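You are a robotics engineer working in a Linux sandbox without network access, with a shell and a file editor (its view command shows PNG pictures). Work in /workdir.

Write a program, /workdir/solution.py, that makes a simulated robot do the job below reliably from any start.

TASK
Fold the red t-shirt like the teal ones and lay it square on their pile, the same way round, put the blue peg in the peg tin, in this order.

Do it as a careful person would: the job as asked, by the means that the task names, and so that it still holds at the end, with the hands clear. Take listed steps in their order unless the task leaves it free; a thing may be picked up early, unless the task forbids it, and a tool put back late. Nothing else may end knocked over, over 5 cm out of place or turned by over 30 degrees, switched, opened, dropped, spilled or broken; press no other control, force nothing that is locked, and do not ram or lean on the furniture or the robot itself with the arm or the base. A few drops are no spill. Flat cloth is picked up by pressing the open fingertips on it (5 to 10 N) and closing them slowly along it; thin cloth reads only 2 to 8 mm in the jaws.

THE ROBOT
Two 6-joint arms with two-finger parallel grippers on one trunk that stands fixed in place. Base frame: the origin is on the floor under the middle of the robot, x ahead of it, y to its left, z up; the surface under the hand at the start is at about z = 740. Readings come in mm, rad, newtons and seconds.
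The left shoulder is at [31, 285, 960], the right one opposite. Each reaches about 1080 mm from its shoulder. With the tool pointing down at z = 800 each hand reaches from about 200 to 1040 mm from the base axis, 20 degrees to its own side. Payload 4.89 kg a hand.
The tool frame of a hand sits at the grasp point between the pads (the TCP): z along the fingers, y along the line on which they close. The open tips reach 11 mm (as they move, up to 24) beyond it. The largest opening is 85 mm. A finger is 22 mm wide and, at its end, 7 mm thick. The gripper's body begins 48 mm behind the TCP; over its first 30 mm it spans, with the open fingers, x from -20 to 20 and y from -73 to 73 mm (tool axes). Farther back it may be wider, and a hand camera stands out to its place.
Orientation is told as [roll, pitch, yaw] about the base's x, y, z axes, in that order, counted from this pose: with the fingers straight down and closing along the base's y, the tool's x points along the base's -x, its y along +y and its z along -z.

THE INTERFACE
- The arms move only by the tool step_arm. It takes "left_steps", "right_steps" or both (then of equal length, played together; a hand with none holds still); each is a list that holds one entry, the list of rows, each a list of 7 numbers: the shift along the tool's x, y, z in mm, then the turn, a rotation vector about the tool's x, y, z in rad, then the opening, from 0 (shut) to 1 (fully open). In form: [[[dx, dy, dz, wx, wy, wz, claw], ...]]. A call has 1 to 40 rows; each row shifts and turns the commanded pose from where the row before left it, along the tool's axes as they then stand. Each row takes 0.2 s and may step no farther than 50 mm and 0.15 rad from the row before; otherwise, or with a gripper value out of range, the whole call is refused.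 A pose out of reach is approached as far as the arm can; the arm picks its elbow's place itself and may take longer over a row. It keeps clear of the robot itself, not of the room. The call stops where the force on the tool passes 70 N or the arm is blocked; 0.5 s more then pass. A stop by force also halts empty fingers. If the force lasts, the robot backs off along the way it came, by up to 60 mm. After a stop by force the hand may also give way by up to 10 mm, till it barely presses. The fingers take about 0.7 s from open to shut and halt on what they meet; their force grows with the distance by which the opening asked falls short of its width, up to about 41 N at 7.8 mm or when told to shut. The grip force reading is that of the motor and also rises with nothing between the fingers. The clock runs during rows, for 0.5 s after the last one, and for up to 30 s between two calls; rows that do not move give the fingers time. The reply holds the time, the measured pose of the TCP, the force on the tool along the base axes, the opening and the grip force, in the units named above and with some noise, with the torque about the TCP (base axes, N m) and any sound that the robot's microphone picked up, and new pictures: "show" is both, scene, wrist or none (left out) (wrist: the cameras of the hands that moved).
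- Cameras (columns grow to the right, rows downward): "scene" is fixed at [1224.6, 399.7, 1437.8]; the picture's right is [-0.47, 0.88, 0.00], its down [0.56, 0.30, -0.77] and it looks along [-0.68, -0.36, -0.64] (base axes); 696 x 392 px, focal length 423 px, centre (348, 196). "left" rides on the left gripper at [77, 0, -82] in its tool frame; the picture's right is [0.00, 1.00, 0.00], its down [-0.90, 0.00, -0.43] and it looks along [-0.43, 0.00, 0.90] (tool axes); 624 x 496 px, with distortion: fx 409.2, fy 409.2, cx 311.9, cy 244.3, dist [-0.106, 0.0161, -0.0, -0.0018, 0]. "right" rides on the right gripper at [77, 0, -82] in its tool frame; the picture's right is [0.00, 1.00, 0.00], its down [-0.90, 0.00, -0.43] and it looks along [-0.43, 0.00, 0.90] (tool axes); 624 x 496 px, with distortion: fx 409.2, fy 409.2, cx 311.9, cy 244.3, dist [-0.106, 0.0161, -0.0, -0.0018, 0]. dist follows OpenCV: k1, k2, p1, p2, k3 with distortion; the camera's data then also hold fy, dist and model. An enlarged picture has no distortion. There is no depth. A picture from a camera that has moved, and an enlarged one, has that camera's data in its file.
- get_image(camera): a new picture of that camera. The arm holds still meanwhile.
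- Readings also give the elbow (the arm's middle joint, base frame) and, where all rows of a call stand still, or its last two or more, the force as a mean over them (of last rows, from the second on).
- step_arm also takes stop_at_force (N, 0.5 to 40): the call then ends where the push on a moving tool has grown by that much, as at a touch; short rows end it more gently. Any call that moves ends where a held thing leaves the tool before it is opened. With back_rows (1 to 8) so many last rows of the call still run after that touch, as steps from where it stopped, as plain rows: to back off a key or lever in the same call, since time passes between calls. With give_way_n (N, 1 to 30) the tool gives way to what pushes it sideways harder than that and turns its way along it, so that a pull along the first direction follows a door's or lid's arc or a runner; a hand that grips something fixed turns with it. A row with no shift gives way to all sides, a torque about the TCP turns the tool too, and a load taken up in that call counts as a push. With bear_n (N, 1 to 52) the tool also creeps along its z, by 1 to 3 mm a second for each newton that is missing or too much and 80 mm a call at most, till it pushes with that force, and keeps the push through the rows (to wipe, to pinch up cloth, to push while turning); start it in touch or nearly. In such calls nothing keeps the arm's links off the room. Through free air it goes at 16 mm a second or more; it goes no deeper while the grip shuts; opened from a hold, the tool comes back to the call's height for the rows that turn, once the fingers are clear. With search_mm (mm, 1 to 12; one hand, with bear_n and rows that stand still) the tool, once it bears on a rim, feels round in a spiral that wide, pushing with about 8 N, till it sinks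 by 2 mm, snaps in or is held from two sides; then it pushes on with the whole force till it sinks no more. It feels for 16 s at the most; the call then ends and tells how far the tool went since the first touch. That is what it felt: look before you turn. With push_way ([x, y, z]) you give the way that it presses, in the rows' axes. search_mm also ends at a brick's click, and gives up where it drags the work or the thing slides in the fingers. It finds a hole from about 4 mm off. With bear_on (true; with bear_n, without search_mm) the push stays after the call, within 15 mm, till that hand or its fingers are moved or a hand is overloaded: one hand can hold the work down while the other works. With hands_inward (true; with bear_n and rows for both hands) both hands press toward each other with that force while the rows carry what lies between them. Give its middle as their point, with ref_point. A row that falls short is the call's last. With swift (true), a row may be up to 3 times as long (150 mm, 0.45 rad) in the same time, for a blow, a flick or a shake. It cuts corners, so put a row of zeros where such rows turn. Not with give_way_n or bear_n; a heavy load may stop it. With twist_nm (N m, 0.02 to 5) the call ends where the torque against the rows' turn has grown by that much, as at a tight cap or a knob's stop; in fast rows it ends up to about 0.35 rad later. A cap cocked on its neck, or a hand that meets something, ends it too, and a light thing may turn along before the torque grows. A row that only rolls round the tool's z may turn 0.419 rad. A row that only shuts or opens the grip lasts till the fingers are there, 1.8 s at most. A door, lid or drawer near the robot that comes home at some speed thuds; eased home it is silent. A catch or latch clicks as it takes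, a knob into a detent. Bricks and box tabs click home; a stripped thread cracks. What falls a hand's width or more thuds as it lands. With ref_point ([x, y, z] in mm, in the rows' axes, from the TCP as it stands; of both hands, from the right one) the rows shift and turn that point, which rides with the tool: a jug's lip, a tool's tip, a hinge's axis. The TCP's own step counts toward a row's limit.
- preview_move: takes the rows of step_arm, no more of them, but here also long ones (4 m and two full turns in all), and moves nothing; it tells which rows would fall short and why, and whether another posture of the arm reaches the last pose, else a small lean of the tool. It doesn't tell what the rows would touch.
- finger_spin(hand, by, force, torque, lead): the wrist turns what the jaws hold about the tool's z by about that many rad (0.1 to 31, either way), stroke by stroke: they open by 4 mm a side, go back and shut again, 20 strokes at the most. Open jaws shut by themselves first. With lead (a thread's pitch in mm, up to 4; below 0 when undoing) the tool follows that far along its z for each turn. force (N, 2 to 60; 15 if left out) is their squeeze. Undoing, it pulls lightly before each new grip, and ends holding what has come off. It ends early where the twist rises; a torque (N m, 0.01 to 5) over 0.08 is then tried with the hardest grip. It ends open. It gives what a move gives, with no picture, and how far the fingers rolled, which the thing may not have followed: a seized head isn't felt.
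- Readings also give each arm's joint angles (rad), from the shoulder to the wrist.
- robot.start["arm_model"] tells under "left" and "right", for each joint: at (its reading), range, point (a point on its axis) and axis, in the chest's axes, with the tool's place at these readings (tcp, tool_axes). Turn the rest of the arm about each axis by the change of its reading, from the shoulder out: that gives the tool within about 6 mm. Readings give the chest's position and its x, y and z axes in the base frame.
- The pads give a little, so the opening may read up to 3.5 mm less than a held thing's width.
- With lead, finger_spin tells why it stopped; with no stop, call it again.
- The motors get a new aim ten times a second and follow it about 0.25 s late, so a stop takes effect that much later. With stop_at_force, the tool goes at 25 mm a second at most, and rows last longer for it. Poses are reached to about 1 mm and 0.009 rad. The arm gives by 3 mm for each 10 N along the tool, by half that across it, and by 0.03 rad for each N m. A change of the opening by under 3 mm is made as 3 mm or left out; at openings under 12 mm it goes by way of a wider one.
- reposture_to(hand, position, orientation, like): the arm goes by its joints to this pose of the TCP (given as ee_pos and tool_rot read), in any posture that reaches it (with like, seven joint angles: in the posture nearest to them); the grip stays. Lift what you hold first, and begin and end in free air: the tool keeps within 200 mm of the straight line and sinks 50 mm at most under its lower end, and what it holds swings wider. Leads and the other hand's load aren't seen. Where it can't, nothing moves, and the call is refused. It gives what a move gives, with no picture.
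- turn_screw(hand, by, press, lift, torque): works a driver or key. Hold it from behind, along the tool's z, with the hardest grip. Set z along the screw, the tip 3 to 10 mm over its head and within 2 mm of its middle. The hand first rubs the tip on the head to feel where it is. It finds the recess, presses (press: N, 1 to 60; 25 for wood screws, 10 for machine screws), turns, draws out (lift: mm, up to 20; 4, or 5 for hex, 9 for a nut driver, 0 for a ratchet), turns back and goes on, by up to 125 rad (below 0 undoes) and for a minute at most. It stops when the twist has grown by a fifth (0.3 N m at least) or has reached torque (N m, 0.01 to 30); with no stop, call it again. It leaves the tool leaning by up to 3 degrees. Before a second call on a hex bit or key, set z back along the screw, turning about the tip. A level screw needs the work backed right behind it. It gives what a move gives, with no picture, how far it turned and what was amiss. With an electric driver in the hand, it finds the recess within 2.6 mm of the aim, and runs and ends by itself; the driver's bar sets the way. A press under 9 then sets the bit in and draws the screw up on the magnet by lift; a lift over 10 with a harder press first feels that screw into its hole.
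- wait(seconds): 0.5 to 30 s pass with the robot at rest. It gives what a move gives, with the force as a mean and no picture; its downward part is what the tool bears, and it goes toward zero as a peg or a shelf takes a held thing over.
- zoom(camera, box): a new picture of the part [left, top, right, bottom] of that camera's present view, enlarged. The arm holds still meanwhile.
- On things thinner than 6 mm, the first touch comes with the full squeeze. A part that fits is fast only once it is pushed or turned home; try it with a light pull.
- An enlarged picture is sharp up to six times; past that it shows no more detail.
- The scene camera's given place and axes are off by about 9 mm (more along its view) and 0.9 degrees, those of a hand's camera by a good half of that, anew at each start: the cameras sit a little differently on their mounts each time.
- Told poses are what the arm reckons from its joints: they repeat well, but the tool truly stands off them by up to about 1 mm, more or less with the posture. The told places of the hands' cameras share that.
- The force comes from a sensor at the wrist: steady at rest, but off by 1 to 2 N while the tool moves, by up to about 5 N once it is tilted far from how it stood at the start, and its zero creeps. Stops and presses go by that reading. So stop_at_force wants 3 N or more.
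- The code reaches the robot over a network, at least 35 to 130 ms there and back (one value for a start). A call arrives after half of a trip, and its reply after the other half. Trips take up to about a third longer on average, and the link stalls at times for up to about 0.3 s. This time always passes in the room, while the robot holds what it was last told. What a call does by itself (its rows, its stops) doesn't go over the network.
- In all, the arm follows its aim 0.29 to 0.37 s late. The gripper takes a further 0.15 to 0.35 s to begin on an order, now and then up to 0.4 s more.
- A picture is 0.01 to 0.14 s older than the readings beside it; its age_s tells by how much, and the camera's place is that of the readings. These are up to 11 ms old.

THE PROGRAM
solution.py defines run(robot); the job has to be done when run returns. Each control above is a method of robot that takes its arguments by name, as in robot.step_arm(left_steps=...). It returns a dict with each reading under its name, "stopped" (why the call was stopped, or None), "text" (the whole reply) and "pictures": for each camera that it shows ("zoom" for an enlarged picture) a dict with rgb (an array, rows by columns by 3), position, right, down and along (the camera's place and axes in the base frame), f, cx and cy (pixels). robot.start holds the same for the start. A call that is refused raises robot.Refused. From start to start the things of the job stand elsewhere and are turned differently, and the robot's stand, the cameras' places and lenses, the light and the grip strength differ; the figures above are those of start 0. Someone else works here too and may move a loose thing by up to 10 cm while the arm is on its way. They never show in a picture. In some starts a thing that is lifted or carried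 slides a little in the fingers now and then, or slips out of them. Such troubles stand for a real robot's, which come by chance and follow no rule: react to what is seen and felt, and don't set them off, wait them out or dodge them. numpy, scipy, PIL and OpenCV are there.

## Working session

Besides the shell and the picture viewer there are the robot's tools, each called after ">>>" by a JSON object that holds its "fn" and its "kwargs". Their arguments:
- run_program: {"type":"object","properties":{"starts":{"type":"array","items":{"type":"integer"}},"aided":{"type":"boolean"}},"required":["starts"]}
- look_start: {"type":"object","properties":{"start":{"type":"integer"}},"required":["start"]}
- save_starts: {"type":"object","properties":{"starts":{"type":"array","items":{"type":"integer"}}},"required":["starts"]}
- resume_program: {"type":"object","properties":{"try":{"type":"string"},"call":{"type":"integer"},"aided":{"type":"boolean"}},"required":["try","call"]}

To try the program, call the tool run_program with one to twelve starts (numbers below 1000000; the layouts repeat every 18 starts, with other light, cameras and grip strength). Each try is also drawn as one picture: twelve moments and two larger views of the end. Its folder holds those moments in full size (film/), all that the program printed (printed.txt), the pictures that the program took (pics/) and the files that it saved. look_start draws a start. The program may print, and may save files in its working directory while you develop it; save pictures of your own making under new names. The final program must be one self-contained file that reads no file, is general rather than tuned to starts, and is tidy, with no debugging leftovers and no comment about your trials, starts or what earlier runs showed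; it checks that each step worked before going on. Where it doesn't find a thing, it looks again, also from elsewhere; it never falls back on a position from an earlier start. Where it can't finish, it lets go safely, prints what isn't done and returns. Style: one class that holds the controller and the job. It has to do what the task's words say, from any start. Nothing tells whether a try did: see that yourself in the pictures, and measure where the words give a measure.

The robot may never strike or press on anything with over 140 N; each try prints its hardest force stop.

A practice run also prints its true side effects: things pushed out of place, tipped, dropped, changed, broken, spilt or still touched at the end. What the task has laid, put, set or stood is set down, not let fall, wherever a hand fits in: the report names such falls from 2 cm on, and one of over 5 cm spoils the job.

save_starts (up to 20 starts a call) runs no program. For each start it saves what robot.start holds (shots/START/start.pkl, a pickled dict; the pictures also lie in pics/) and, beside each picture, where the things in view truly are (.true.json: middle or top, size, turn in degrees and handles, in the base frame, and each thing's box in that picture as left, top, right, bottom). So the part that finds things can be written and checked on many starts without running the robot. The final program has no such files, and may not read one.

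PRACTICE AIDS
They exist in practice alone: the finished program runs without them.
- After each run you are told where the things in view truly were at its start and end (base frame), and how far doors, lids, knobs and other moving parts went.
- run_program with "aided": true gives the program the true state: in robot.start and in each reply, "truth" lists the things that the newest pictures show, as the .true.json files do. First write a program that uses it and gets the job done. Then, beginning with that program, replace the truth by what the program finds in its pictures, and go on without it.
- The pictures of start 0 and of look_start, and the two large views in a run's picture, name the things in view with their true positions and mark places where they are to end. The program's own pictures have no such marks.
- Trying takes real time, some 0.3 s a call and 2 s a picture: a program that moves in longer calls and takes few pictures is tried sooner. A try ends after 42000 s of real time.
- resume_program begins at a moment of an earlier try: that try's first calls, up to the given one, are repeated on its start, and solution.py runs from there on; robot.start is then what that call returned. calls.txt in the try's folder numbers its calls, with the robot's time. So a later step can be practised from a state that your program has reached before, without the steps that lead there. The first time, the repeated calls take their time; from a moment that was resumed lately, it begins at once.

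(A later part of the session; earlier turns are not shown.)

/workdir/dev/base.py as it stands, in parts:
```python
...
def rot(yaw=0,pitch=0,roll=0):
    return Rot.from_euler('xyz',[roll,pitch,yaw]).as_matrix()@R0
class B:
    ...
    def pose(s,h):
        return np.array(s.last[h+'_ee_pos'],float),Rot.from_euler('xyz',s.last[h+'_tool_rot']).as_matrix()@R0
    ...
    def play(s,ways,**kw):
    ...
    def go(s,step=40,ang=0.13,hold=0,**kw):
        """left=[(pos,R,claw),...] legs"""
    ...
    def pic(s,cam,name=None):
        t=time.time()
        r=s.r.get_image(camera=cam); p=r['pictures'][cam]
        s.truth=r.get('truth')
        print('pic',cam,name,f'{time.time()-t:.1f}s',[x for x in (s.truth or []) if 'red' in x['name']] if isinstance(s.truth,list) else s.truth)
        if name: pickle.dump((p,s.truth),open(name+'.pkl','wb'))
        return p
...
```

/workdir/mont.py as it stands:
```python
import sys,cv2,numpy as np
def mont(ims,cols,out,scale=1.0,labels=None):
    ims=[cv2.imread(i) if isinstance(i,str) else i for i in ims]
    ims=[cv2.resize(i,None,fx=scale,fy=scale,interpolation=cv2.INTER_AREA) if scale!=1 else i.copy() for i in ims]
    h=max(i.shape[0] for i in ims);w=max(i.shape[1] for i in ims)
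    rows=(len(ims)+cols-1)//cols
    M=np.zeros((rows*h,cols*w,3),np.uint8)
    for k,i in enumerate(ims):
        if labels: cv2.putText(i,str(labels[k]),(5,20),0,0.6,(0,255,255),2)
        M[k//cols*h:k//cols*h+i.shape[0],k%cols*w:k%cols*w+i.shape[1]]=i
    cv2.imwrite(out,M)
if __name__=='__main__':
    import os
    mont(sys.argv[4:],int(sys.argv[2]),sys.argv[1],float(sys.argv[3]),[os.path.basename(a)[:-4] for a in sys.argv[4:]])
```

>>> {"fn": "run_program", "kwargs": {"starts": [0], "aided": true}}

```text
start 0: the program ran to its end; ended at 27 s after 13 calls; force stops 0; side effects: child tee is still touched; picture: runs/002_start0/film.png
truly, at the start (base frame, mm): red t-shirt middle [842.0, 307.0, 778.0], its own corners (two of the hem, then the upper outer ends) [[819.0, 238.0, 741.0], [829.0, 311.0, 741.0], [948.0, 328.0, 741.0], [746.0, 287.0, 741.0]], the middle of its top edge [876.0, 380.0, 747.0], 19% lying open; blue peg middle [483.0, -414.0, 758.0], turned 110.0 degrees; linen tin top [617.0, -414.0, 754.0], turned 100.0 degrees; peg tin middle [617.0, -414.0, 764.0], turned 100.0 degrees; folded teal t-shirt middle [533.0, -210.0, 781.0], turned -83.0 degrees; linen board middle [539.0, -280.0, 745.0], turned -84.0 degrees; folded teal t-shirt middle [535.0, -214.0, 760.0], turned -86.0 degrees
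truly, at the end (base frame, mm): red t-shirt middle [689.0, 200.0, 1121.0], its own corners (two of the hem, then the upper outer ends) [[739.0, 160.0, 1035.0], [712.0, 185.0, 1099.0], [711.0, 255.0, 1016.0], [631.0, 167.0, 961.0]], the middle of its top edge [649.0, 261.0, 1040.0], 14% lying open; blue peg middle [483.0, -414.0, 758.0], turned 110.0 degrees; linen tin top [617.0, -414.0, 754.0], turned 100.0 degrees; peg tin middle [617.0, -414.0, 764.0], turned 100.0 degrees; folded teal t-shirt middle [533.0, -210.0, 781.0], turned -83.0 degrees; linen board middle [539.0, -280.0, 745.0], turned -84.0 degrees; folded teal t-shirt middle [535.0, -214.0, 760.0], turned -86.0 degrees
 379.0, 746.0], [720.0, 279.0, 747.0], [843.0, 233.0, 749.0]], 'top_z': 846.0, 'own_corners': [[819.0, 238.0, 741.0], [829.0, 311.0, 741.0], [948.0, 328.0, 741.0], [746.0, 287.0, 741.0]], 'lies_open': 0.19, 'neck': [876.0, 380.0, 747.0]}]
[t=22.9 real 80.4] left [699.8, 202.3, 1249.1] rot [0.0, 0.0, 0.0] F [-0.5, -0.5, -0.7] w 6.4 g 25.0; right [600.2, -350.1, 1099.9] rot [-0.002, -0.002, 0.0] F [-0.2, 0.1, -0.3] w 85.2 g 0.0; 
pic scene None 3.1s [{'name': 'red t-shirt', 'centre': [689.0, 198.0, 1121.0], 'corners': [[795.0, 225.0, 1145.0], [674.0, 273.0, 1052.0], [592.0, 218.0, 1015.0], [708.0, 118.0, 1084.0]], 'top_z': 1256.0, 'own_corners': [[741.0, 163.0, 1036.0], [713.0, 184.0, 1099.0], [710.0, 255.0, 1016.0], [631.0, 156.0, 962.0]], 'lies_open': 0.14, 'neck': [645.0, 256.0, 1039.0]}]
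pic left None 3.9s [{'name': 'red t-shirt', 'centre': [690.0, 199.0, 1121.0], 'corners': [[795.0, 226.0, 1145.0], [658.0, 276.0, 1042.0], [594.0, 222.0, 1015.0], [708.0, 118.0, 1084.0]], 'top_z': 1256.0, 'own_corners': [[740.0, 160.0, 1036.0], [713.0, 184.0, 1099.0], [712.0, 256.0, 1017.0], [638.0, 163.0, 961.0]], 'lies_open': 0.14, 'neck': [649.0, 261.0, 1040.0]}]
[t=26.7 real 73.3] left [699.4, 202.5, 1249.7] rot [-0.002, 0.0, 0.0] F [0.2, -0.1, -0.8] w 6.4 g 25.0; right [599.9, -350.2, 1100.2] rot [-0.002, -0.002, 0.0] F [0.0, 0.6, -0.3] w 85.2 g 0.1; 
t: 26.7
left_ee_pos: [699.4, 202.5, 1249.7]
left_tool_rot: [-0.002, 0.0, 0.0]
left_force: [0.2, -0.1, -0.8]
left_mean force: [0.14, -0.34, -0.77]
left_wrist_torque: [0.01, 0.04, -0.02]
left_gripper_width: 6.4
left_grip_force: 25.0
left_joint angles: [0.127, 0.499, 0.0, 0.656, 1.155, 1.569, 0.127]
left_elbow: [261.0, 386.8, 1332.9]
right_ee_pos: [599.9, -350.2, 1100.2]
right_tool_rot: [-0.002, -0.002, 0.0]
right_force: [0.0, 0.6, -0.3]
right_mean force: [0.18, 0.5, -0.25]
right_wrist_torque: [-0.08, -0.01, 0.0]
right_gripper_width: 85.2
right_grip_force: 0.1
right_joint angles: [-0.119, 0.087, 0.0, 1.588, 1.679, 1.573, -0.119]
right_elbow: [98.0, -416.7, 1383.1]
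chest position: [0.0, 0.0, 959.9]
chest axes: [[1.0, 0.0, 0.0], [0.0, 1.0, 0.0], [0.0, 0.0, 1.0]]
pic scene None 2.8s [{'name': 'red t-shirt', 'centre': [689.0, 200.0, 1121.0], 'corners': [[796.0, 226.0, 1145.0], [657.0, 275.0, 1041.0], [592.0, 228.0, 1017.0], [705.0, 119.0, 1083.0]], 'top_z': 1256.0, 'own_corners': [[739.0, 160.0, 1035.0], [712.0, 185.0, 1099.0], [711.0, 255.0, 1016.0], [631.0, 167.0, 961.0]], 'lies_open': 0.14, 'neck': [649.0, 261.0, 1040.0]}]
```

```bash
cd /workdir; ls runs/* runs/002_start0/*/; cut -c1-420 runs/002_start0/printed.txt; cat runs/002_start0/calls.txt
```

```text
runs/002_start0:
a.pkl
b.pkl
c.pkl
calls.txt
film
film.png
pics
printed.txt
solution.py

runs/002_start0/film/:
00_0s.png
01_6s.png
02_6s.png
03_20s.png
04_20s.png
05_20s.png
06_20s.png
07_23s.png
08_23s.png
09_27s.png
10_27s.png
11_27s.png

runs/002_start0/pics/:
000_left.json
000_left.png
000_right.json
000_right.png
000_scene.json
000_scene.png
002_left.json
002_left.png
003_right.json
003_right.png
004_zoom.json
004_zoom.png
010_scene.json
010_scene.png
012_scene.json
012_scene.png
013_left.json
013_left.png
015_scene.json
015_scene.png
[{'name': 'red t-shirt', 'centre': [842.0, 307.0, 778.0], 'corners': [[961.0, 330.0, 746.0], [778.0, 379.0, 746.0], [720.0, 279.0, 747.0], [843.0, 233.0, 749.0]], 'top_z': 872.0, 'own_corners': [[819.0, 238.0, 741.0], [829.0, 311.0, 741.0], [948.0, 328.0, 741.0], [746.0, 287.0, 741.0]], 'lies_open': 0.19, 'neck': [876.0, 380.0, 747.0]}, {'name': 'blue peg', 'centre': [483.0, -414.0, 758.0], 'size': [72.0, 18.0, 16.0]
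[t=2.5 real 7.6] left [768.2, 280.7, 1112.8] rot [0.0, 0.371, -0.001] F [-1.4, -1.2, 0.1] w 85.2 g 0.1; right [552.4, -243.2, 1074.2] rot [0.0, 0.379, 0.002] F [0.6, 1.0, -0.2] w 85.2 g 0.0; 
pic left a 2.1s [{'name': 'red t-shirt', 'centre': [842.0, 307.0, 778.0], 'corners': [[961.0, 330.0, 746.0], [778.0, 379.0, 746.0], [720.0, 279.0, 747.0], [843.0, 233.0, 749.0]], 'top_z': 872.0, 'own_corners': [[819.0, 238.0, 741.0], [829.0, 311.0, 741.0], [948.0, 328.0, 741.0], [746.0, 287.0, 741.0]], 'lies_open': 0.19, 'neck': [876.0, 380.0, 747.0]}]
pic right b 1.6s [{'name': 'red t-shirt', 'centre': [842.0, 307.0, 778.0], 'corners': [[961.0, 330.0, 746.0], [778.0, 379.0, 746.0], [720.0, 279.0, 747.0], [843.0, 233.0, 749.0]], 'top_z': 872.0, 'own_corners': [[819.0, 238.0, 741.0], [829.0, 311.0, 741.0], [948.0, 328.0, 741.0], [746.0, 287.0, 741.0]], 'lies_open': 0.19, 'neck': [876.0, 380.0, 747.0]}]
{'position': array([ 511. , -243.4, 1177.8]), 'right': array([-8.0e-04,  1.0e+00, -1.6e-03]), 'down': array([0.9978, 0.001 , 0.0662]), 'along': array([ 0.0662, -0.0016, -0.9978]), 'f': 793.1, 'cx': 284.8, 'cy': 287.3, 'age_s': 0.041} (497, 624, 3)
t: 2.5
left_ee_pos: [768.2, 280.7, 1112.8]
left_tool_rot: [0.0, 0.371, -0.001]
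left_force: [-1.4, -1.2, 0.1]
left_wrist_torque: [0.17, -0.23, -0.07]
left_gripper_width: 85.2
left_grip_force: 0.1
left_joint angles: [0.007, 1.016, 0.0, 0.045, 0.691, 1.567, 0.007]
left_elbow: [421.0, 410.9, 1184.0]
left hand out of reach, approached as far as the arm can: row 6 (row 6: joint 3 at its end (1 is at the shoulder); short by 3.0 mm and 0.0 rad)
right_ee_pos: [552.4, -243.2, 1074.2]
right_tool_rot: [0.0, 0.379, 0.002]
right_force: [0.6, 1.0, -0.2]
right_wrist_torque: [-0.12, 0.09, 0.07]
right_gripper_width: 85.2
right_grip_force: 0.0
right_joint angles: [0.073, 0.262, 0.0, 1.398, 1.283, 1.545, 0.066]
right_elbow: [169.1, -405.0, 1371.0]
left joints allow a turn about the tool's z of: [2.967, -2.967]
right joints allow a turn about the tool's z of: [2.967, -3.142]
chest position: [0.1, 0.1, 959.9]
chest axes: [[1.0, 0.0, -0.0001], [0.0, 1.0, 0.0], [0.0001, 0.0, 1.0]]
[t=4.9 real 6.5] left [849.4, 307.6, 900.4] rot [0.002, 0.003, 0.0] F [-0.3, -0.1, 0.3] w 59.2 g 0.1; 
[t=6.4 real 22.4] left [850.4, 305.8, 834.6] rot [0.002, 0.0, 0.0] F [-0.3, -0.3, -0.4] w 59.2 g 0.2; 
[t=19.7 real 280.4] left [850.3, 305.7, 834.7] rot [0.002, 0.0, 0.0] F [-0.5, -0.4, 0.3] w 6.4 g 24.7; 
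pic scene None 4.5s [{'name': 'red t-shirt', 'centre': [841.0, 307.0, 773.0], 'corners': [[960.0, 331.0, 747.0], [778.0, 379.0, 746.0], [720.0, 279.0, 747.0], [843.0, 233.0, 749.0]], 'top_z': 846.0, 'own_corners': [[819.0, 238.0, 741.0], [829.0, 311.0, 741.0], [948.0, 328.0, 741.0], [746.0, 287.0, 741.0]], 'lies_open': 0.19, 'neck': [876.0, 380.0, 747.0]}]
[t=22.9 real 80.4] left [699.8, 202.3, 1249.1] rot [0.0, 0.0, 0.0] F [-0.5, -0.5, -0.7] w 6.4 g 25.0; right [600.2, -350.1, 1099.9] rot [-0.002, -0.002, 0.0] F [-0.2, 0.1, -0.3] w 85.2 g 0.0; 
pic scene None 3.1s [{'name': 'red t-shirt', 'centre': [689.0, 198.0, 1121.0], 'corners': [[795.0, 225.0, 1145.0], [674.0, 273.0, 1052.0], [592.0, 218.0, 1015.0], [708.0, 118.0, 1084.0]], 'top_z': 1256.0, 'own_corners': [[741.0, 163.0, 1036.0], [713.0, 184.0, 1099.0], [710.0, 255.0, 1016.0], [631.0, 156.0, 962.0]], 'lies_open': 0.14, 'neck': [645.0, 256.0, 1039.0]}]
pic left None 3.9s [{'name': 'red t-shirt', 'centre': [690.0, 199.0, 1121.0], 'corners': [[795.0, 226.0, 1145.0], [658.0, 276.0, 1042.0], [594.0, 222.0, 1015.0], [708.0, 118.0, 1084.0]], 'top_z': 1256.0, 'own_corners': [[740.0, 160.0, 1036.0], [713.0, 184.0, 1099.0], [712.0, 256.0, 1017.0], [638.0, 163.0, 961.0]], 'lies_open': 0.14, 'neck': [649.0, 261.0, 1040.0]}]
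[t=26.7 real 73.3] left [699.4, 202.5, 1249.7] rot [-0.002, 0.0, 0.0] F [0.2, -0.1, -0.8] w 6.4 g 25.0; right [599.9, -350.2, 1100.2] rot [-0.002, -0.002, 0.0] F [0.0, 0.6, -0.3] w 85.2 g 0.1; 
t: 26.7
left_ee_pos: [699.4, 202.5, 1249.7]
left_tool_rot: [-0.002, 0.0, 0.0]
left_force: [0.2, -0.1, -0.8]
left_mean force: [0.14, -0.34, -0.77]
left_wrist_torque: [0.01, 0.04, -0.02]
left_gripper_width: 6.4
left_grip_force: 25.0
left_joint angles: [0.127, 0.499, 0.0, 0.656, 1.155, 1.569, 0.127]
left_elbow: [261.0, 386.8, 1332.9]
right_ee_pos: [599.9, -350.2, 1100.2]
right_tool_rot: [-0.002, -0.002, 0.0]
right_force: [0.0, 0.6, -0.3]
right_mean force: [0.18, 0.5, -0.25]
right_wrist_torque: [-0.08, -0.01, 0.0]
right_gripper_width: 85.2
right_grip_force: 0.1
right_joint angles: [-0.119, 0.087, 0.0, 1.588, 1.679, 1.573, -0.119]
right_elbow: [98.0, -416.7, 1383.1]
chest position: [0.0, 0.0, 959.9]
chest axes: [[1.0, 0.0, 0.0], [0.0, 1.0, 0.0], [0.0, 0.0, 1.0]]
pic scene None 2.8s [{'name': 'red t-shirt', 'centre': [689.0, 200.0, 1121.0], 'corners': [[796.0, 226.0, 1145.0], [657.0, 275.0, 1041.0], [592.0, 228.0, 1017.0], [705.0, 119.0, 1083.0]], 'top_z': 1256.0, 'own_corners': [[739.0, 160.0, 1035.0], [712.0, 185.0, 1099.0], [711.0, 255.0, 1016.0], [631.0, 167.0, 961.0]], 'lies_open': 0.14, 'neck': [649.0, 261.0, 1040.0]}]
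1 2.5 s step_arm
2 2.6 s get_image
3 2.7 s get_image
4 2.8 s zoom
5 4.9 s step_arm
6 6.4 s step_arm
7 19.7 s step_arm
8 19.7 s get_image
9 22.9 s step_arm
10 23.0 s get_image
11 23.1 s get_image
12 26.7 s wait
13 26.7 s get_image
```

View /workdir/runs/002_start0/film.png

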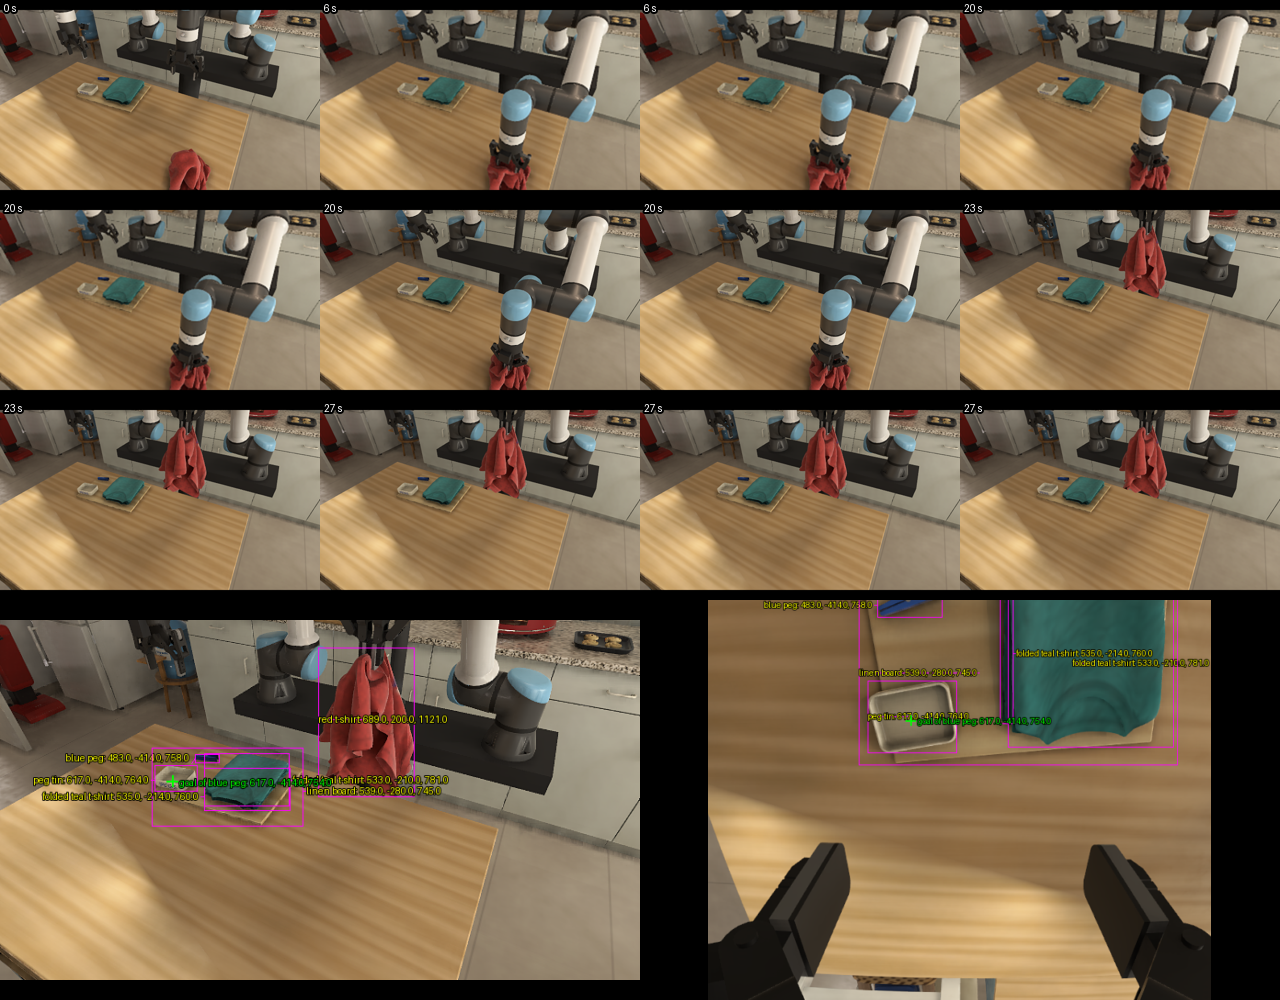

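```bash
cd /workdir; python mont.py v/a.png 2 1 runs/002_start0/pics/{002_left,003_right,004_zoom,013_left}.png; python -c "
import cv2
a=cv2.imread('runs/002_start0/pics/015_scene.png')[0:220,300:500];cv2.imwrite('v/b.png',cv2.resize(a,None,fx=4,fy=4,interpolation=cv2.INTER_CUBIC))
import mujoco;print(mujoco.__version__)"; lscpu | head -20
```

```text
3.10.0bash: lscpu: command not found
```

View /workdir/v/a.png

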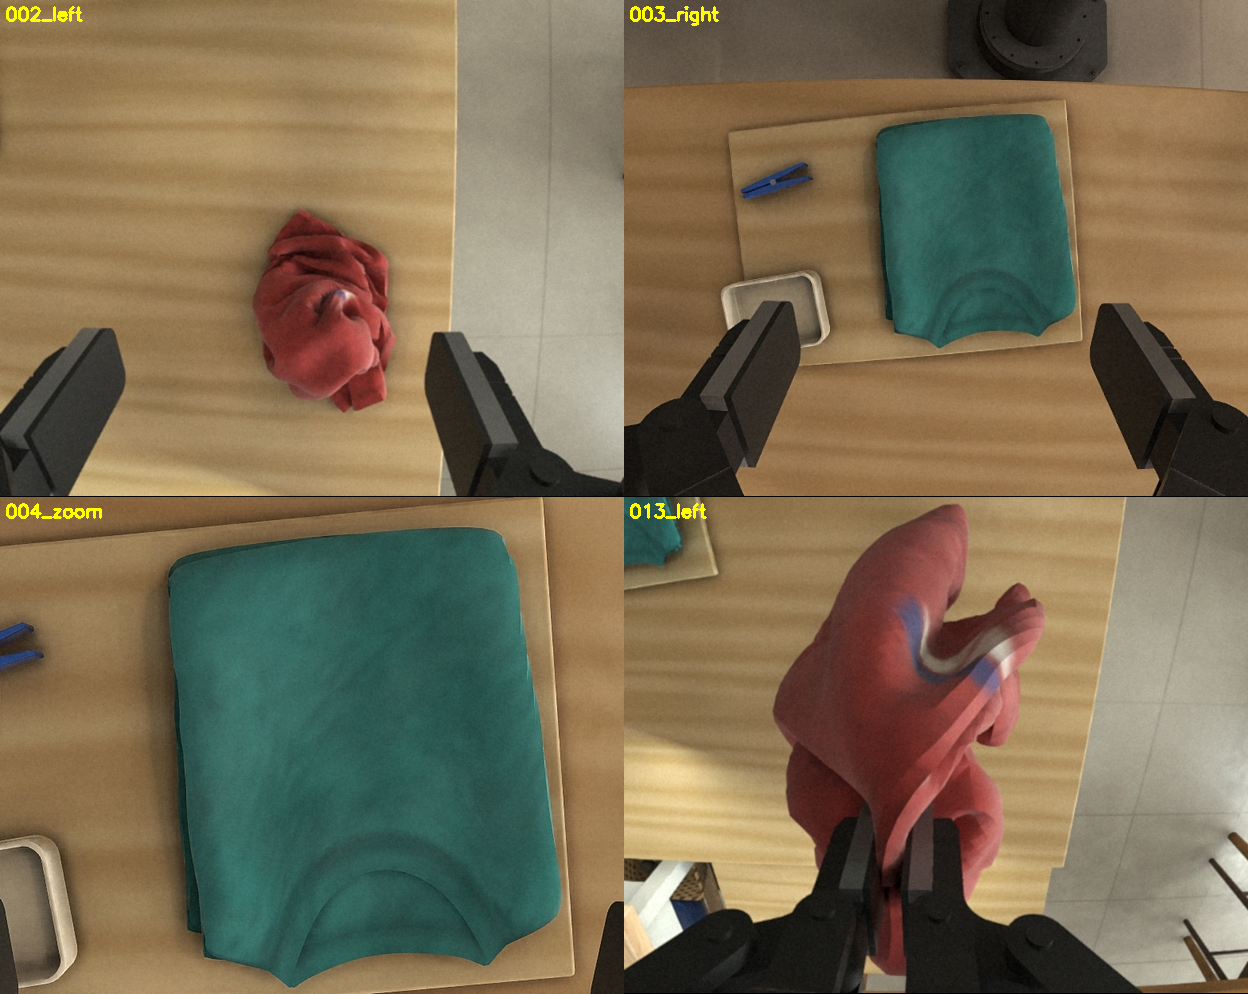

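View /workdir/v/b.png

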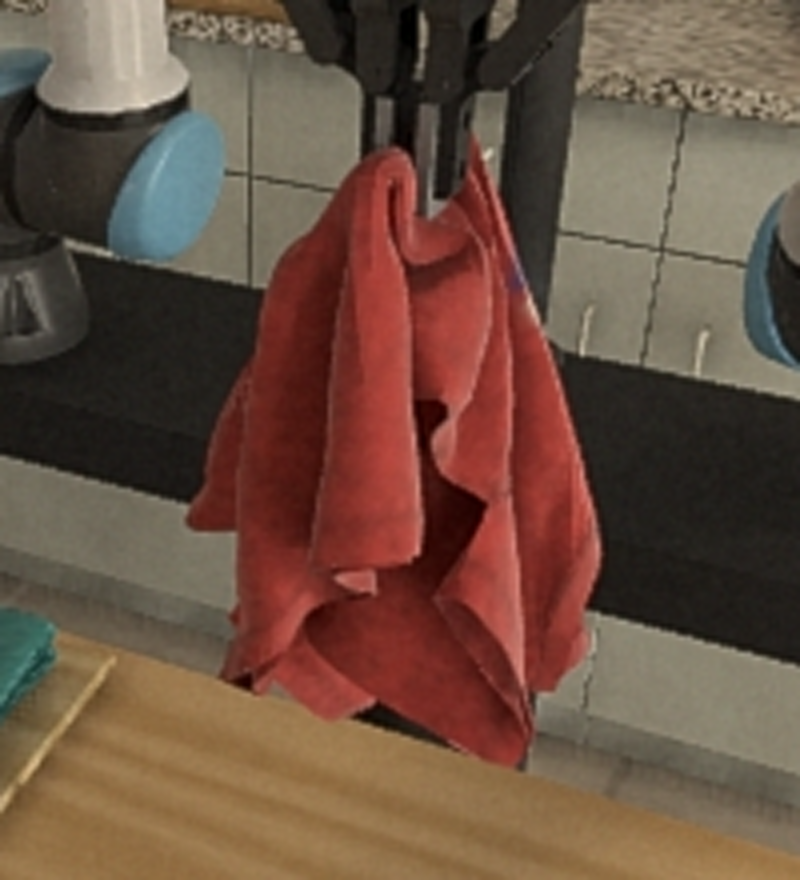

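```bash
cd /workdir; cat > dev/e2.py <<'E'
def run(robot):
    b=B(robot)
    print('wall',time.time())
    T={t['name']:t for t in robot.start['truth']}
    h=np.array(T['red t-shirt']['centre'])
    p=np.array([h[0]-260,h[1]-130,0])
    Z=np.array([0,0,1.])
    b.go(left=([p[0],p[1],1250],rot(0,0.35)),right=([520,p[1]-480,1250],rot(0,0.35)),step=120,ang=0.4,swift=True)
    b.pic('left','a'); b.pic('right','b')
    b.go(left=(p+Z*790,rot(0),0.5),step=120,ang=0.4,swift=True)
    b.go(left=(p+Z*766,rot(0),0.5),step=25)
    print('bear+close 5 rows in one')
    q,R=b.pose('left')
    b.play({'left':[(q,R,c) for c in (0.5,0.5,0.4,0.3,0.2,0.1,0,0)]},bear_n=7); print(b.last['text'])
    b.go(left=(p+Z*790,rot(0),0.5),step=25)
    b.go(left=(p+Z*766,rot(0),0.5),step=25)
    print('bear only')
    q,R=b.pose('left')
    b.play({'left':[(q,R,0.5)]},bear_n=7); print(b.last['text'])
    print('close one row')
    q,R=b.pose('left')
    b.play({'left':[(q,R,0)]},bear_n=7); print(b.last['text'])
    b.go(left=(p+Z*790,rot(0),0.5),step=25)
    b.go(left=(p+Z*760,rot(0),0.5),step=25)
    print('plain close moving')
    q,R=b.pose('left')
    b.play({'left':[(q+Z*0.3*(i+1),R,c) for i,c in enumerate((0.4,0.3,0.2,0.1,0,0))]}); print(b.last['text'])
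    b.go(left=(p+Z*790,rot(0),0.5),step=25)
    b.go(left=(p+Z*750,rot(0),0.5),step=5,stop_at_force=4); print(b.last['text'])
    b.go(left=(p+Z*850,rot(0),1),step=50)
    print('wall',time.time())
E
cat dev/base.py dev/e2.py > solution.py
```

```text
(no output)
```

>>> {"fn": "run_program", "kwargs": {"starts": [16,4,6,1], "aided": true}}

```text
start 16: the program ran to its end; ended at 30 s after 16 calls; force stops 0; side effects: none; picture: runs/003_start16/film.png
truly, at the start (base frame, mm): red t-shirt middle [873.0, 470.0, 778.0], its own corners (two of the hem, then the upper outer ends) [[887.0, 398.0, 741.0], [860.0, 467.0, 741.0], [956.0, 539.0, 741.0], [799.0, 406.0, 741.0]], the middle of its top edge [868.0, 550.0, 747.0], 19% lying open; blue peg middle [525.0, -181.0, 758.0], turned 150.0 degrees; linen tin top [704.0, -252.0, 754.0], turned 63.0 degrees; folded teal t-shirt middle [663.0, -12.0, 781.0], turned -94.0 degrees; folded teal t-shirt middle [661.0, -25.0, 760.0], turned -97.0 degrees; linen board middle [655.0, -82.0, 745.0], turned -95.0 degrees; peg tin middle [704.0, -252.0, 764.0], turned 63.0 degrees
truly, at the end (base frame, mm): red t-shirt middle [873.0, 470.0, 778.0], its own corners (two of the hem, then the upper outer ends) [[887.0, 398.0, 741.0], [860.0, 467.0, 741.0], [956.0, 539.0, 741.0], [799.0, 406.0, 741.0]], the middle of its top edge [868.0, 550.0, 747.0], 19% lying open; blue peg middle [525.0, -181.0, 758.0], turned 150.0 degrees; linen tin top [704.0, -252.0, 754.0], turned 63.0 degrees; folded teal t-shirt middle [663.0, -12.0, 781.0], turned -94.0 degrees; folded teal t-shirt middle [661.0, -25.0, 760.0], turned -97.0 degrees; linen board middle [655.0, -82.0, 745.0], turned -95.0 degrees
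eft [613.5, 340.4, 789.7] rot [-0.007, 0.005, 0.0] F [-0.7, 1.0, -0.2] w 42.5 g 0.1; 
[t=20.4 real 3.2] left [613.2, 340.0, 762.0] rot [-0.002, -0.002, 0.0] F [-2.8, 0.5, 7.3] w 42.9 g 1.3; 
plain close moving
[t=24.4 real 11.4] left [612.7, 339.0, 763.7] rot [0.0, 0.002, 0.0] F [-3.8, 0.0, 7.0] w 0.0 g 0.2; 
t: 24.4
left_ee_pos: [612.7, 339.0, 763.7]
left_tool_rot: [0.0, 0.002, 0.0]
left_force: [-3.8, 0.0, 7.0]
left_wrist_torque: [-0.08, -0.03, -0.01]
left_gripper_width: 0.0
left_grip_force: 0.2
left_joint angles: [-0.098, 0.534, 0.0, 1.991, 2.524, 1.571, -0.098]
left_elbow: [276.0, 433.9, 1325.9]
right_ee_pos: [519.5, -139.8, 1250.1]
right_tool_rot: [0.003, 0.349, 0.005]
right_force: [-0.4, -0.1, -0.3]
right_wrist_torque: [0.0, -0.02, 0.0]
right_gripper_width: 85.0
right_grip_force: 0.0
right_joint angles: [0.255, 0.332, 0.0, 0.85, 0.845, 1.484, 0.236]
right_elbow: [191.9, -377.7, 1362.1]
left joints allow a turn about the tool's z of: [2.967, -3.142]
chest position: [-0.1, -0.2, 960.0]
chest axes: [[1.0, 0.0, 0.0002], [0.0, 1.0, 0.0001], [-0.0002, -0.0001, 1.0]]
[t=26.3 real 5.2] left [613.2, 340.5, 787.9] rot [0.003, -0.005, 0.0] F [-0.8, 0.7, -0.7] w 42.9 g 0.1; 
[t=28.5 real 5.4] left [613.3, 340.4, 762.2] rot [0.002, -0.003, 0.0] F [-0.2, 0.8, 1.7] w 43.3 g 0.1; stopped in row 8 (left hand): the force on the tool changed by as much as was asked; the commanded pose now lies on the row's line, as far along as the tool got
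t: 28.5
left_ee_pos: [613.3, 340.4, 762.2]
left_tool_rot: [0.002, -0.003, 0.0]
left_force: [-0.2, 0.8, 1.7]
left_wrist_torque: [-0.1, -0.06, 0.02]
left_gripper_width: 43.3
left_grip_force: 0.1
left_joint angles: [-0.099, 0.538, 0.0, 1.995, 2.538, 1.573, -0.099]
left_elbow: [277.1, 433.8, 1325.0]
right_ee_pos: [519.8, -139.7, 1249.9]
right_tool_rot: [0.003, 0.349, 0.003]
right_force: [-0.4, 0.0, -0.4]
right_wrist_torque: [0.0, -0.02, -0.01]
right_gripper_width: 85.0
right_grip_force: 0.0
right_joint angles: [0.255, 0.332, 0.0, 0.85, 0.845, 1.484, 0.236]
right_elbow: [191.9, -377.7, 1362.1]
left joints allow a turn about the tool's z of: [2.967, -3.142]
chest position: [0.1, -0.1, 960.0]
chest axes: [[1.0, 0.0, 0.0], [0.0, 1.0, 0.0], [0.0, 0.0, 1.0]]
stopped in row 8 (left hand): the force on the tool changed by as much as was asked; the commanded pose now lies on the row's line, as far along as the tool got
[t=30.3 real 4.6] left [612.8, 340.1, 850.3] rot [-0.004, 0.003, 0.0] F [-0.8, 0.8, -1.3] w 85.0 g 0.1; 
wall 1798666362.0810068

start 4: the program ran to its end; ended at 25 s after 16 calls; force stops 0; side effects: none; picture: runs/003_start4/film.png
truly, at the start (base frame, mm): red t-shirt middle [716.0, 388.0, 778.0], its own corners (two of the hem, then the upper outer ends) [[732.0, 316.0, 741.0], [703.0, 384.0, 741.0], [798.0, 459.0, 741.0], [644.0, 322.0, 741.0]], the middle of its top edge [710.0, 467.0, 747.0], 18% lying open; blue peg middle [452.0, -405.0, 748.0], turned -141.0 degrees; linen tin top [344.0, -330.0, 754.0], turned 32.0 degrees; folded teal t-shirt middle [452.0, -105.0, 781.0], turned -86.0 degrees; linen board middle [454.0, -175.0, 745.0], turned -88.0 degrees; folded teal t-shirt middle [454.0, -112.0, 760.0], turned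 -89.0 degrees; peg tin middle [344.0, -330.0, 764.0], turned 32.0 degrees
truly, at the end (base frame, mm): red t-shirt middle [716.0, 388.0, 778.0], its own corners (two of the hem, then the upper outer ends) [[732.0, 316.0, 741.0], [703.0, 384.0, 741.0], [798.0, 459.0, 741.0], [644.0, 322.0, 741.0]], the middle of its top edge [710.0, 467.0, 747.0], 18% lying open; blue peg middle [452.0, -405.0, 748.0], turned -141.0 degrees; linen tin top [344.0, -330.0, 754.0], turned 32.0 degrees; folded teal t-shirt middle [452.0, -105.0, 781.0], turned -86.0 degrees; folded teal t-shirt middle [454.0, -112.0, 760.0], turned -89.0 degrees; linen board middle [454.0, -175.0, 745.0], turned -88.0 degrees

[t=14.6 real 3.3] left [455.7, 258.4, 789.3] rot [0.0, 0.0, 0.0] F [-0.1, 0.0, -0.8] w 42.2 g 0.0; 
[t=15.8 real 3.3] left [456.1, 258.2, 762.4] rot [0.0, 0.0, 0.0] F [-2.6, 0.1, 6.7] w 42.2 g 0.1; 
plain close moving
[t=19.6 real 11.2] left [456.2, 257.0, 764.0] rot [-0.002, 0.0, 0.0] F [-1.3, -1.5, 6.2] w 0.0 g 27.5; 
t: 19.6
left_ee_pos: [456.2, 257.0, 764.0]
left_tool_rot: [-0.002, 0.0, 0.0]
left_force: [-1.3, -1.5, 6.2]
left_wrist_torque: [-0.09, -0.08, -0.02]
left_gripper_width: 0.0
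left_grip_force: 27.5
left_joint angles: [0.072, 0.337, 0.0, 2.367, 2.704, 1.569, 0.07]
left_elbow: [200.0, 403.0, 1361.0]
right_ee_pos: [519.4, -221.9, 1249.8]
right_tool_rot: [0.0, 0.351, 0.0]
right_force: [1.4, -0.2, -0.3]
right_wrist_torque: [0.01, 0.21, -0.02]
right_gripper_width: 85.1
right_grip_force: 0.2
right_joint angles: [0.115, 0.241, 0.0, 0.97, 0.862, 1.531, 0.108]
right_elbow: [159.9, -401.0, 1373.1]
left joints allow a turn about the tool's z of: [3.142, -2.967]
chest position: [0.0, -0.0, 960.0]
chest axes: [[1.0, 0.0, 0.0001], [0.0, 1.0, 0.0001], [-0.0001, -0.0001, 1.0]]
[t=20.8 real 3.8] left [456.1, 258.9, 788.2] rot [0.006, -0.004, 0.0] F [0.0, 0.0, -0.7] w 42.2 g 0.1; 
[t=22.9 real 5.9] left [456.1, 257.7, 762.2] rot [0.002, 0.0, -0.002] F [0.0, -0.4, 0.9] w 42.2 g 0.0; stopped in row 8 (left hand): the force on the tool changed by as much as was asked; the commanded pose now lies on the row's line, as far along as the tool got
t: 22.9
left_ee_pos: [456.1, 257.7, 762.2]
left_tool_rot: [0.002, 0.0, -0.002]
left_force: [0.0, -0.4, 0.9]
left_wrist_torque: [-0.04, -0.04, 0.0]
left_gripper_width: 42.2
left_grip_force: 0.0
left_joint angles: [0.072, 0.342, 0.0, 2.368, 2.71, 1.573, 0.07]
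left_elbow: [201.9, 402.9, 1360.2]
right_ee_pos: [519.6, -221.8, 1249.7]
right_tool_rot: [0.0, 0.351, 0.0]
right_force: [1.4, 0.1, 0.0]
right_wrist_torque: [-0.03, 0.19, -0.01]
right_gripper_width: 85.1
right_grip_force: 0.1
right_joint angles: [0.115, 0.241, 0.0, 0.97, 0.862, 1.531, 0.108]
right_elbow: [159.9, -401.0, 1373.1]
left joints allow a turn about the tool's z of: [3.142, -2.967]
chest position: [0.2, 0.1, 960.0]
chest axes: [[1.0, 0.0, 0.0], [0.0, 1.0, 0.0], [0.0, 0.0, 1.0]]
stopped in row 8 (left hand): the force on the tool changed by as much as was asked; the commanded pose now lies on the row's line, as far along as the tool got
[t=24.7 real 4.3] left [455.8, 258.7, 850.1] rot [-0.002, 0.004, 0.007] F [-0.6, -0.2, -0.6] w 84.8 g 0.1; 
wall 1798666347.8568008

start 6: the program ran to its end; ended at 25 s after 16 calls; force stops 0; side effects: none; picture: runs/003_start6/film.png
truly, at the start (base frame, mm): red t-shirt middle [651.0, 518.0, 778.0], its own corners (two of the hem, then the upper outer ends) [[669.0, 446.0, 741.0], [639.0, 514.0, 741.0], [731.0, 591.0, 741.0], [580.0, 450.0, 741.0]], the middle of its top edge [642.0, 597.0, 747.0], 18% lying open; blue peg middle [451.0, -310.0, 748.0], turned 177.0 degrees; linen tin top [543.0, -167.0, 754.0], turned -92.0 degrees; folded teal t-shirt middle [470.0, 27.0, 781.0], turned -90.0 degrees; peg tin middle [543.0, -167.0, 764.0], turned -92.0 degrees; folded teal t-shirt middle [468.0, 18.0, 760.0], turned -93.0 degrees; linen board middle [467.0, -43.0, 745.0], turned -92.0 degrees
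truly, at the end (base frame, mm): red t-shirt middle [651.0, 518.0, 778.0], its own corners (two of the hem, then the upper outer ends) [[669.0, 446.0, 741.0], [639.0, 514.0, 741.0], [731.0, 591.0, 741.0], [580.0, 450.0, 741.0]], the middle of its top edge [642.0, 597.0, 747.0], 18% lying open; blue peg middle [451.0, -310.0, 748.0], turned 177.0 degrees; linen tin top [543.0, -167.0, 754.0], turned -92.0 degrees; folded teal t-shirt middle [470.0, 27.0, 781.0], turned -90.0 degrees; folded teal t-shirt middle [468.0, 18.0, 760.0], turned -93.0 degrees; linen board middle [467.0, -43.0, 745.0], turned -92.0 degrees
al 3.9] left [391.7, 388.1, 789.1] rot [0.0, 0.0, 0.002] F [0.4, -0.5, -0.1] w 42.3 g 0.0; 
[t=15.7 real 3.1] left [390.3, 388.0, 762.1] rot [0.0, 0.0, 0.002] F [-1.2, -0.5, 7.8] w 42.3 g 0.6; 
plain close moving
[t=19.4 real 10.7] left [390.9, 388.3, 764.1] rot [-0.002, 0.002, 0.002] F [-1.5, 0.1, 8.2] w 0.0 g 28.2; 
t: 19.4
left_ee_pos: [390.9, 388.3, 764.1]
left_tool_rot: [-0.002, 0.002, 0.002]
left_force: [-1.5, 0.1, 8.2]
left_wrist_torque: [-0.02, -0.04, -0.02]
left_gripper_width: 0.0
left_grip_force: 28.2
left_joint angles: [-0.319, 0.188, 0.0, 2.628, 2.813, 1.569, -0.319]
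left_elbow: [137.0, 437.9, 1377.8]
right_ee_pos: [519.6, -92.5, 1250.3]
right_tool_rot: [0.002, 0.346, 0.0]
right_force: [0.9, -0.6, 1.4]
right_wrist_torque: [0.07, 0.09, -0.04]
right_gripper_width: 85.1
right_grip_force: 0.0
right_joint angles: [0.33, 0.4, 0.0, 0.754, 0.826, 1.459, 0.312]
right_elbow: [214.0, -359.9, 1350.9]
left joints allow a turn about the tool's z of: [2.618, -3.316]
chest position: [-0.0, -0.2, 959.9]
chest axes: [[1.0, 0.0, 0.0001], [0.0, 1.0, 0.0001], [-0.0001, -0.0001, 1.0]]
[t=21.3 real 5.5] left [390.9, 388.3, 787.2] rot [-0.002, 0.002, 0.002] F [0.2, -0.6, 0.3] w 42.3 g 0.1; 
[t=23.4 real 5.7] left [390.9, 387.9, 762.2] rot [-0.002, 0.002, 0.0] F [1.4, -1.2, 1.6] w 42.1 g 0.0; stopped in row 8 (left hand): the force on the tool changed by as much as was asked; the commanded pose now lies on the row's line, as far along as the tool got
t: 23.4
left_ee_pos: [390.9, 387.9, 762.2]
left_tool_rot: [-0.002, 0.002, 0.0]
left_force: [1.4, -1.2, 1.6]
left_wrist_torque: [0.11, 0.14, -0.02]
left_gripper_width: 42.1
left_grip_force: 0.0
left_joint angles: [-0.319, 0.195, 0.0, 2.63, 2.822, 1.571, -0.318]
left_elbow: [140.0, 438.9, 1377.0]
right_ee_pos: [519.8, -92.4, 1250.2]
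right_tool_rot: [0.0, 0.346, 0.0]
right_force: [0.5, -0.4, 1.1]
right_wrist_torque: [0.04, 0.07, -0.01]
right_gripper_width: 85.1
right_grip_force: 0.1
right_joint angles: [0.33, 0.4, 0.0, 0.754, 0.826, 1.459, 0.312]
right_elbow: [214.0, -359.9, 1350.9]
left joints allow a turn about the tool's z of: [2.618, -3.316]
chest position: [0.1, -0.1, 959.9]
chest axes: [[1.0, 0.0, 0.0], [0.0, 1.0, 0.0], [0.0, 0.0, 1.0]]
stopped in row 8 (left hand): the force on the tool changed by as much as was asked; the commanded pose now lies on the row's line, as far along as the tool got
[t=24.5 real 2.9] left [390.7, 387.4, 849.8] rot [0.0, -0.003, -0.005] F [0.0, -0.8, 0.0] w 85.1 g 0.1; 
wall 1798666347.39369

start 1: the program ran to its end; ended at 24 s after 16 calls; force stops 0; side effects: none; picture: runs/003_start1/film.png
truly, at the start (base frame, mm): red t-shirt middle [843.0, 62.0, 778.0], its own corners (two of the hem, then the upper outer ends) [[847.0, -11.0, 741.0], [830.0, 62.0, 741.0], [936.0, 119.0, 741.0], [761.0, 10.0, 741.0]], the middle of its top edge [850.0, 142.0, 747.0], 19% lying open; blue peg middle [524.0, -719.0, 748.0], turned -11.0 degrees; linen tin top [645.0, -687.0, 754.0], turned 40.0 degrees
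truly, at the end (base frame, mm): red t-shirt middle [843.0, 62.0, 778.0], its own corners (two of the hem, then the upper outer ends) [[847.0, -11.0, 741.0], [830.0, 62.0, 741.0], [936.0, 119.0, 741.0], [761.0, 10.0, 741.0]], the middle of its top edge [850.0, 142.0, 747.0], 19% lying open; blue peg middle [524.0, -719.0, 748.0], turned -11.0 degrees; linen tin top [645.0, -687.0, 754.0], turned 40.0 degrees; folded teal t-shirt middle [633.0, -461.0, 781.0], turned -92.0 degrees; folded teal t-shirt middle [631.0, -472.0, 760.0], turned -95.0 degrees
t=14.3 real 2.9] left [583.7, -67.7, 789.5] rot [0.0, -0.002, 0.005] F [-0.8, 0.6, 1.0] w 42.4 g 0.0; 
[t=15.3 real 3.5] left [582.7, -68.3, 762.3] rot [0.0, 0.0, -0.005] F [-2.7, 1.2, 6.0] w 42.8 g 0.1; 
plain close moving
[t=18.8 real 10.0] left [582.7, -68.1, 763.9] rot [0.0, 0.0, -0.007] F [-1.3, 1.1, 6.6] w 0.0 g 26.1; 
t: 18.8
left_ee_pos: [582.7, -68.1, 763.9]
left_tool_rot: [0.0, 0.0, -0.007]
left_force: [-1.3, 1.1, 6.6]
left_wrist_torque: [0.02, -0.01, 0.01]
left_gripper_width: 0.0
left_grip_force: 26.1
left_joint angles: [0.564, 0.792, 0.0, 1.478, 2.271, 1.571, 0.557]
left_elbow: [312.0, 252.9, 1257.8]
right_ee_pos: [520.1, -548.3, 1250.3]
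right_tool_rot: [-0.002, 0.347, 0.001]
right_force: [1.7, 0.0, 0.8]
right_wrist_torque: [-0.01, 0.18, -0.02]
right_gripper_width: 85.2
right_grip_force: 0.1
right_joint angles: [-0.475, 0.182, 0.0, 1.051, 0.922, 1.728, -0.45]
right_elbow: [131.0, -448.9, 1378.0]
left joints allow a turn about the tool's z of: [3.491, -2.443]
chest position: [0.0, 0.1, 960.0]
chest axes: [[1.0, 0.0, 0.0001], [0.0, 1.0, 0.0], [-0.0001, 0.0, 1.0]]
[t=19.8 real 3.0] left [582.3, -68.2, 788.4] rot [0.0, 0.0, 0.003] F [-0.6, 0.3, 1.3] w 42.8 g 0.2; 
[t=21.9 real 6.5] left [583.4, -68.2, 762.0] rot [0.0, 0.0, 0.003] F [-0.5, 0.1, 1.2] w 42.8 g 0.0; stopped in row 8 (left hand): the force on the tool changed by as much as was asked; the commanded pose now lies on the row's line, as far along as the tool got
t: 21.9
left_ee_pos: [583.4, -68.2, 762.0]
left_tool_rot: [0.0, 0.0, 0.003]
left_force: [-0.5, 0.1, 1.2]
left_wrist_torque: [-0.01, -0.06, 0.01]
left_gripper_width: 42.8
left_grip_force: 0.0
left_joint angles: [0.562, 0.796, 0.0, 1.477, 2.272, 1.571, 0.565]
left_elbow: [312.9, 251.9, 1257.1]
right_ee_pos: [520.3, -548.4, 1250.2]
right_tool_rot: [-0.002, 0.347, 0.001]
right_force: [2.4, 0.3, 0.3]
right_wrist_torque: [-0.06, 0.3, -0.02]
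right_gripper_width: 85.2
right_grip_force: 0.1
right_joint angles: [-0.475, 0.182, 0.0, 1.051, 0.922, 1.728, -0.45]
right_elbow: [131.0, -448.9, 1378.0]
left joints allow a turn about the tool's z of: [3.491, -2.443]
chest position: [0.1, 0.1, 960.0]
chest axes: [[1.0, 0.0, 0.0], [0.0, 1.0, 0.0], [0.0, 0.0, 1.0]]
stopped in row 8 (left hand): the force on the tool changed by as much as was asked; the commanded pose now lies on the row's line, as far along as the tool got
[t=23.5 real 4.3] left [582.7, -67.7, 850.0] rot [-0.002, -0.003, 0.004] F [-0.9, 0.8, -0.1] w 85.2 g 0.0; 
wall 1798666344.5711505
```

```bash
cd /workdir; ls runs; grep -h wall runs/*/printed.txt; grep -v -E "^(right|chest|left_(elbow|joint|tool|wrist|grip|ee|force))" runs/*_start16/printed.txt | cut -c1-250
```

```text
002_start0
003_start1
003_start16
003_start4
003_start6
wall 1798666274.6314487
wall 1798666344.5711505
wall 1798666274.6182873
wall 1798666362.0810068
wall 1798666274.6308825
wall 1798666347.8568008
wall 1798666274.6128843
wall 1798666347.39369
wall 1798666274.6182873
[t=1.2 real 3.1] left [612.9, 339.8, 1250.0] rot [0.009, 0.342, 0.002] F [-0.7, 0.5, 0.5] w 85.0 g 0.1; right [519.8, -140.0, 1249.6] rot [0.005, 0.341, 0.005] F [-1.0, 0.0, -0.5] w 85.0 g 0.0; 
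pic left a 1.8s [{'name': 'red t-shirt', 'centre': [873.0, 470.0, 778.0], 'corners': [[931.0, 428.0, 794.0], [967.0, 547.0, 746.0], [783.0, 502.0, 746.0], [780.0, 386.0, 747.0]], 'top_z': 872.0, 'own_corners': [[887.0, 398.0, 741.0], [860.0, 467.0, 7
pic right b 1.7s [{'name': 'red t-shirt', 'centre': [873.0, 470.0, 778.0], 'corners': [[931.0, 428.0, 794.0], [967.0, 547.0, 746.0], [783.0, 502.0, 746.0], [780.0, 386.0, 747.0]], 'top_z': 872.0, 'own_corners': [[887.0, 398.0, 741.0], [860.0, 467.0, 
[t=3.1 real 4.3] left [608.9, 336.6, 790.8] rot [-0.009, 0.014, 0.0] F [-0.3, 0.5, -0.1] w 42.9 g 0.1; 
[t=4.3 real 3.0] left [612.9, 339.9, 764.9] rot [0.002, -0.003, 0.0] F [-0.5, 1.1, 0.4] w 42.9 g 0.1; 
bear+close 5 rows in one
[t=12.7 real 24.7] left [613.3, 340.1, 763.8] rot [0.003, -0.007, 0.0] F [-0.8, 0.9, 6.7] w 0.0 g 10.4; 
t: 12.7
left_mean force: [-1.35, 0.8, 6.75]
left joints allow a turn about the tool's z of: [2.967, -3.142]
[t=14.5 real 5.6] left [613.1, 340.2, 787.4] rot [0.002, 0.0, 0.0] F [-1.0, 0.9, -0.2] w 42.5 g 0.0; 
[t=15.5 real 2.7] left [612.5, 339.8, 766.1] rot [0.002, 0.0, 0.0] F [-0.3, 0.4, 0.6] w 42.5 g 0.1; 
bear only
[t=16.5 real 2.6] left [612.2, 339.7, 763.8] rot [0.002, 0.0, 0.0] F [-0.7, 1.0, 0.8] w 42.5 g 0.0; 
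t: 16.5
left joints allow a turn about the tool's z of: [2.967, -3.142]
close one row
[t=18.1 real 4.3] left [612.2, 339.7, 763.7] rot [0.002, 0.0, 0.0] F [-0.7, 0.9, 0.5] w 0.0 g 24.6; 
t: 18.1
left joints allow a turn about the tool's z of: [2.967, -3.142]
[t=19.3 real 3.9] left [613.5, 340.4, 789.7] rot [-0.007, 0.005, 0.0] F [-0.7, 1.0, -0.2] w 42.5 g 0.1; 
[t=20.4 real 3.2] left [613.2, 340.0, 762.0] rot [-0.002, -0.002, 0.0] F [-2.8, 0.5, 7.3] w 42.9 g 1.3; 
plain close moving
[t=24.4 real 11.4] left [612.7, 339.0, 763.7] rot [0.0, 0.002, 0.0] F [-3.8, 0.0, 7.0] w 0.0 g 0.2; 
t: 24.4
left joints allow a turn about the tool's z of: [2.967, -3.142]
[t=26.3 real 5.2] left [613.2, 340.5, 787.9] rot [0.003, -0.005, 0.0] F [-0.8, 0.7, -0.7] w 42.9 g 0.1; 
[t=28.5 real 5.4] left [613.3, 340.4, 762.2] rot [0.002, -0.003, 0.0] F [-0.2, 0.8, 1.7] w 43.3 g 0.1; stopped in row 8 (left hand): the force on the tool changed by as much as was asked; the commanded pose now lies on the row's line, as far along as
t: 28.5
left joints allow a turn about the tool's z of: [2.967, -3.142]
stopped in row 8 (left hand): the force on the tool changed by as much as was asked; the commanded pose now lies on the row's line, as far along as the tool got
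[t=30.3 real 4.6] left [612.8, 340.1, 850.3] rot [-0.004, 0.003, 0.0] F [-0.8, 0.8, -1.3] w 85.0 g 0.1; 
wall 1798666362.0810068
```

>>> {"fn": "save_starts", "kwargs": {"starts": [18,1001,54321,999999,777777]}}

```text
shots/18: start.pkl, pics/000_scene.true.json, pics/000_right.true.json, pics/000_left.true.json
shots/1001: start.pkl, pics/000_scene.true.json, pics/000_right.true.json, pics/000_left.true.json
shots/54321: start.pkl, pics/000_scene.true.json, pics/000_right.true.json, pics/000_left.true.json
shots/999999: start.pkl, pics/000_scene.true.json, pics/000_right.true.json, pics/000_left.true.json
shots/777777: start.pkl, pics/000_scene.true.json, pics/000_right.true.json, pics/000_left.true.json
```

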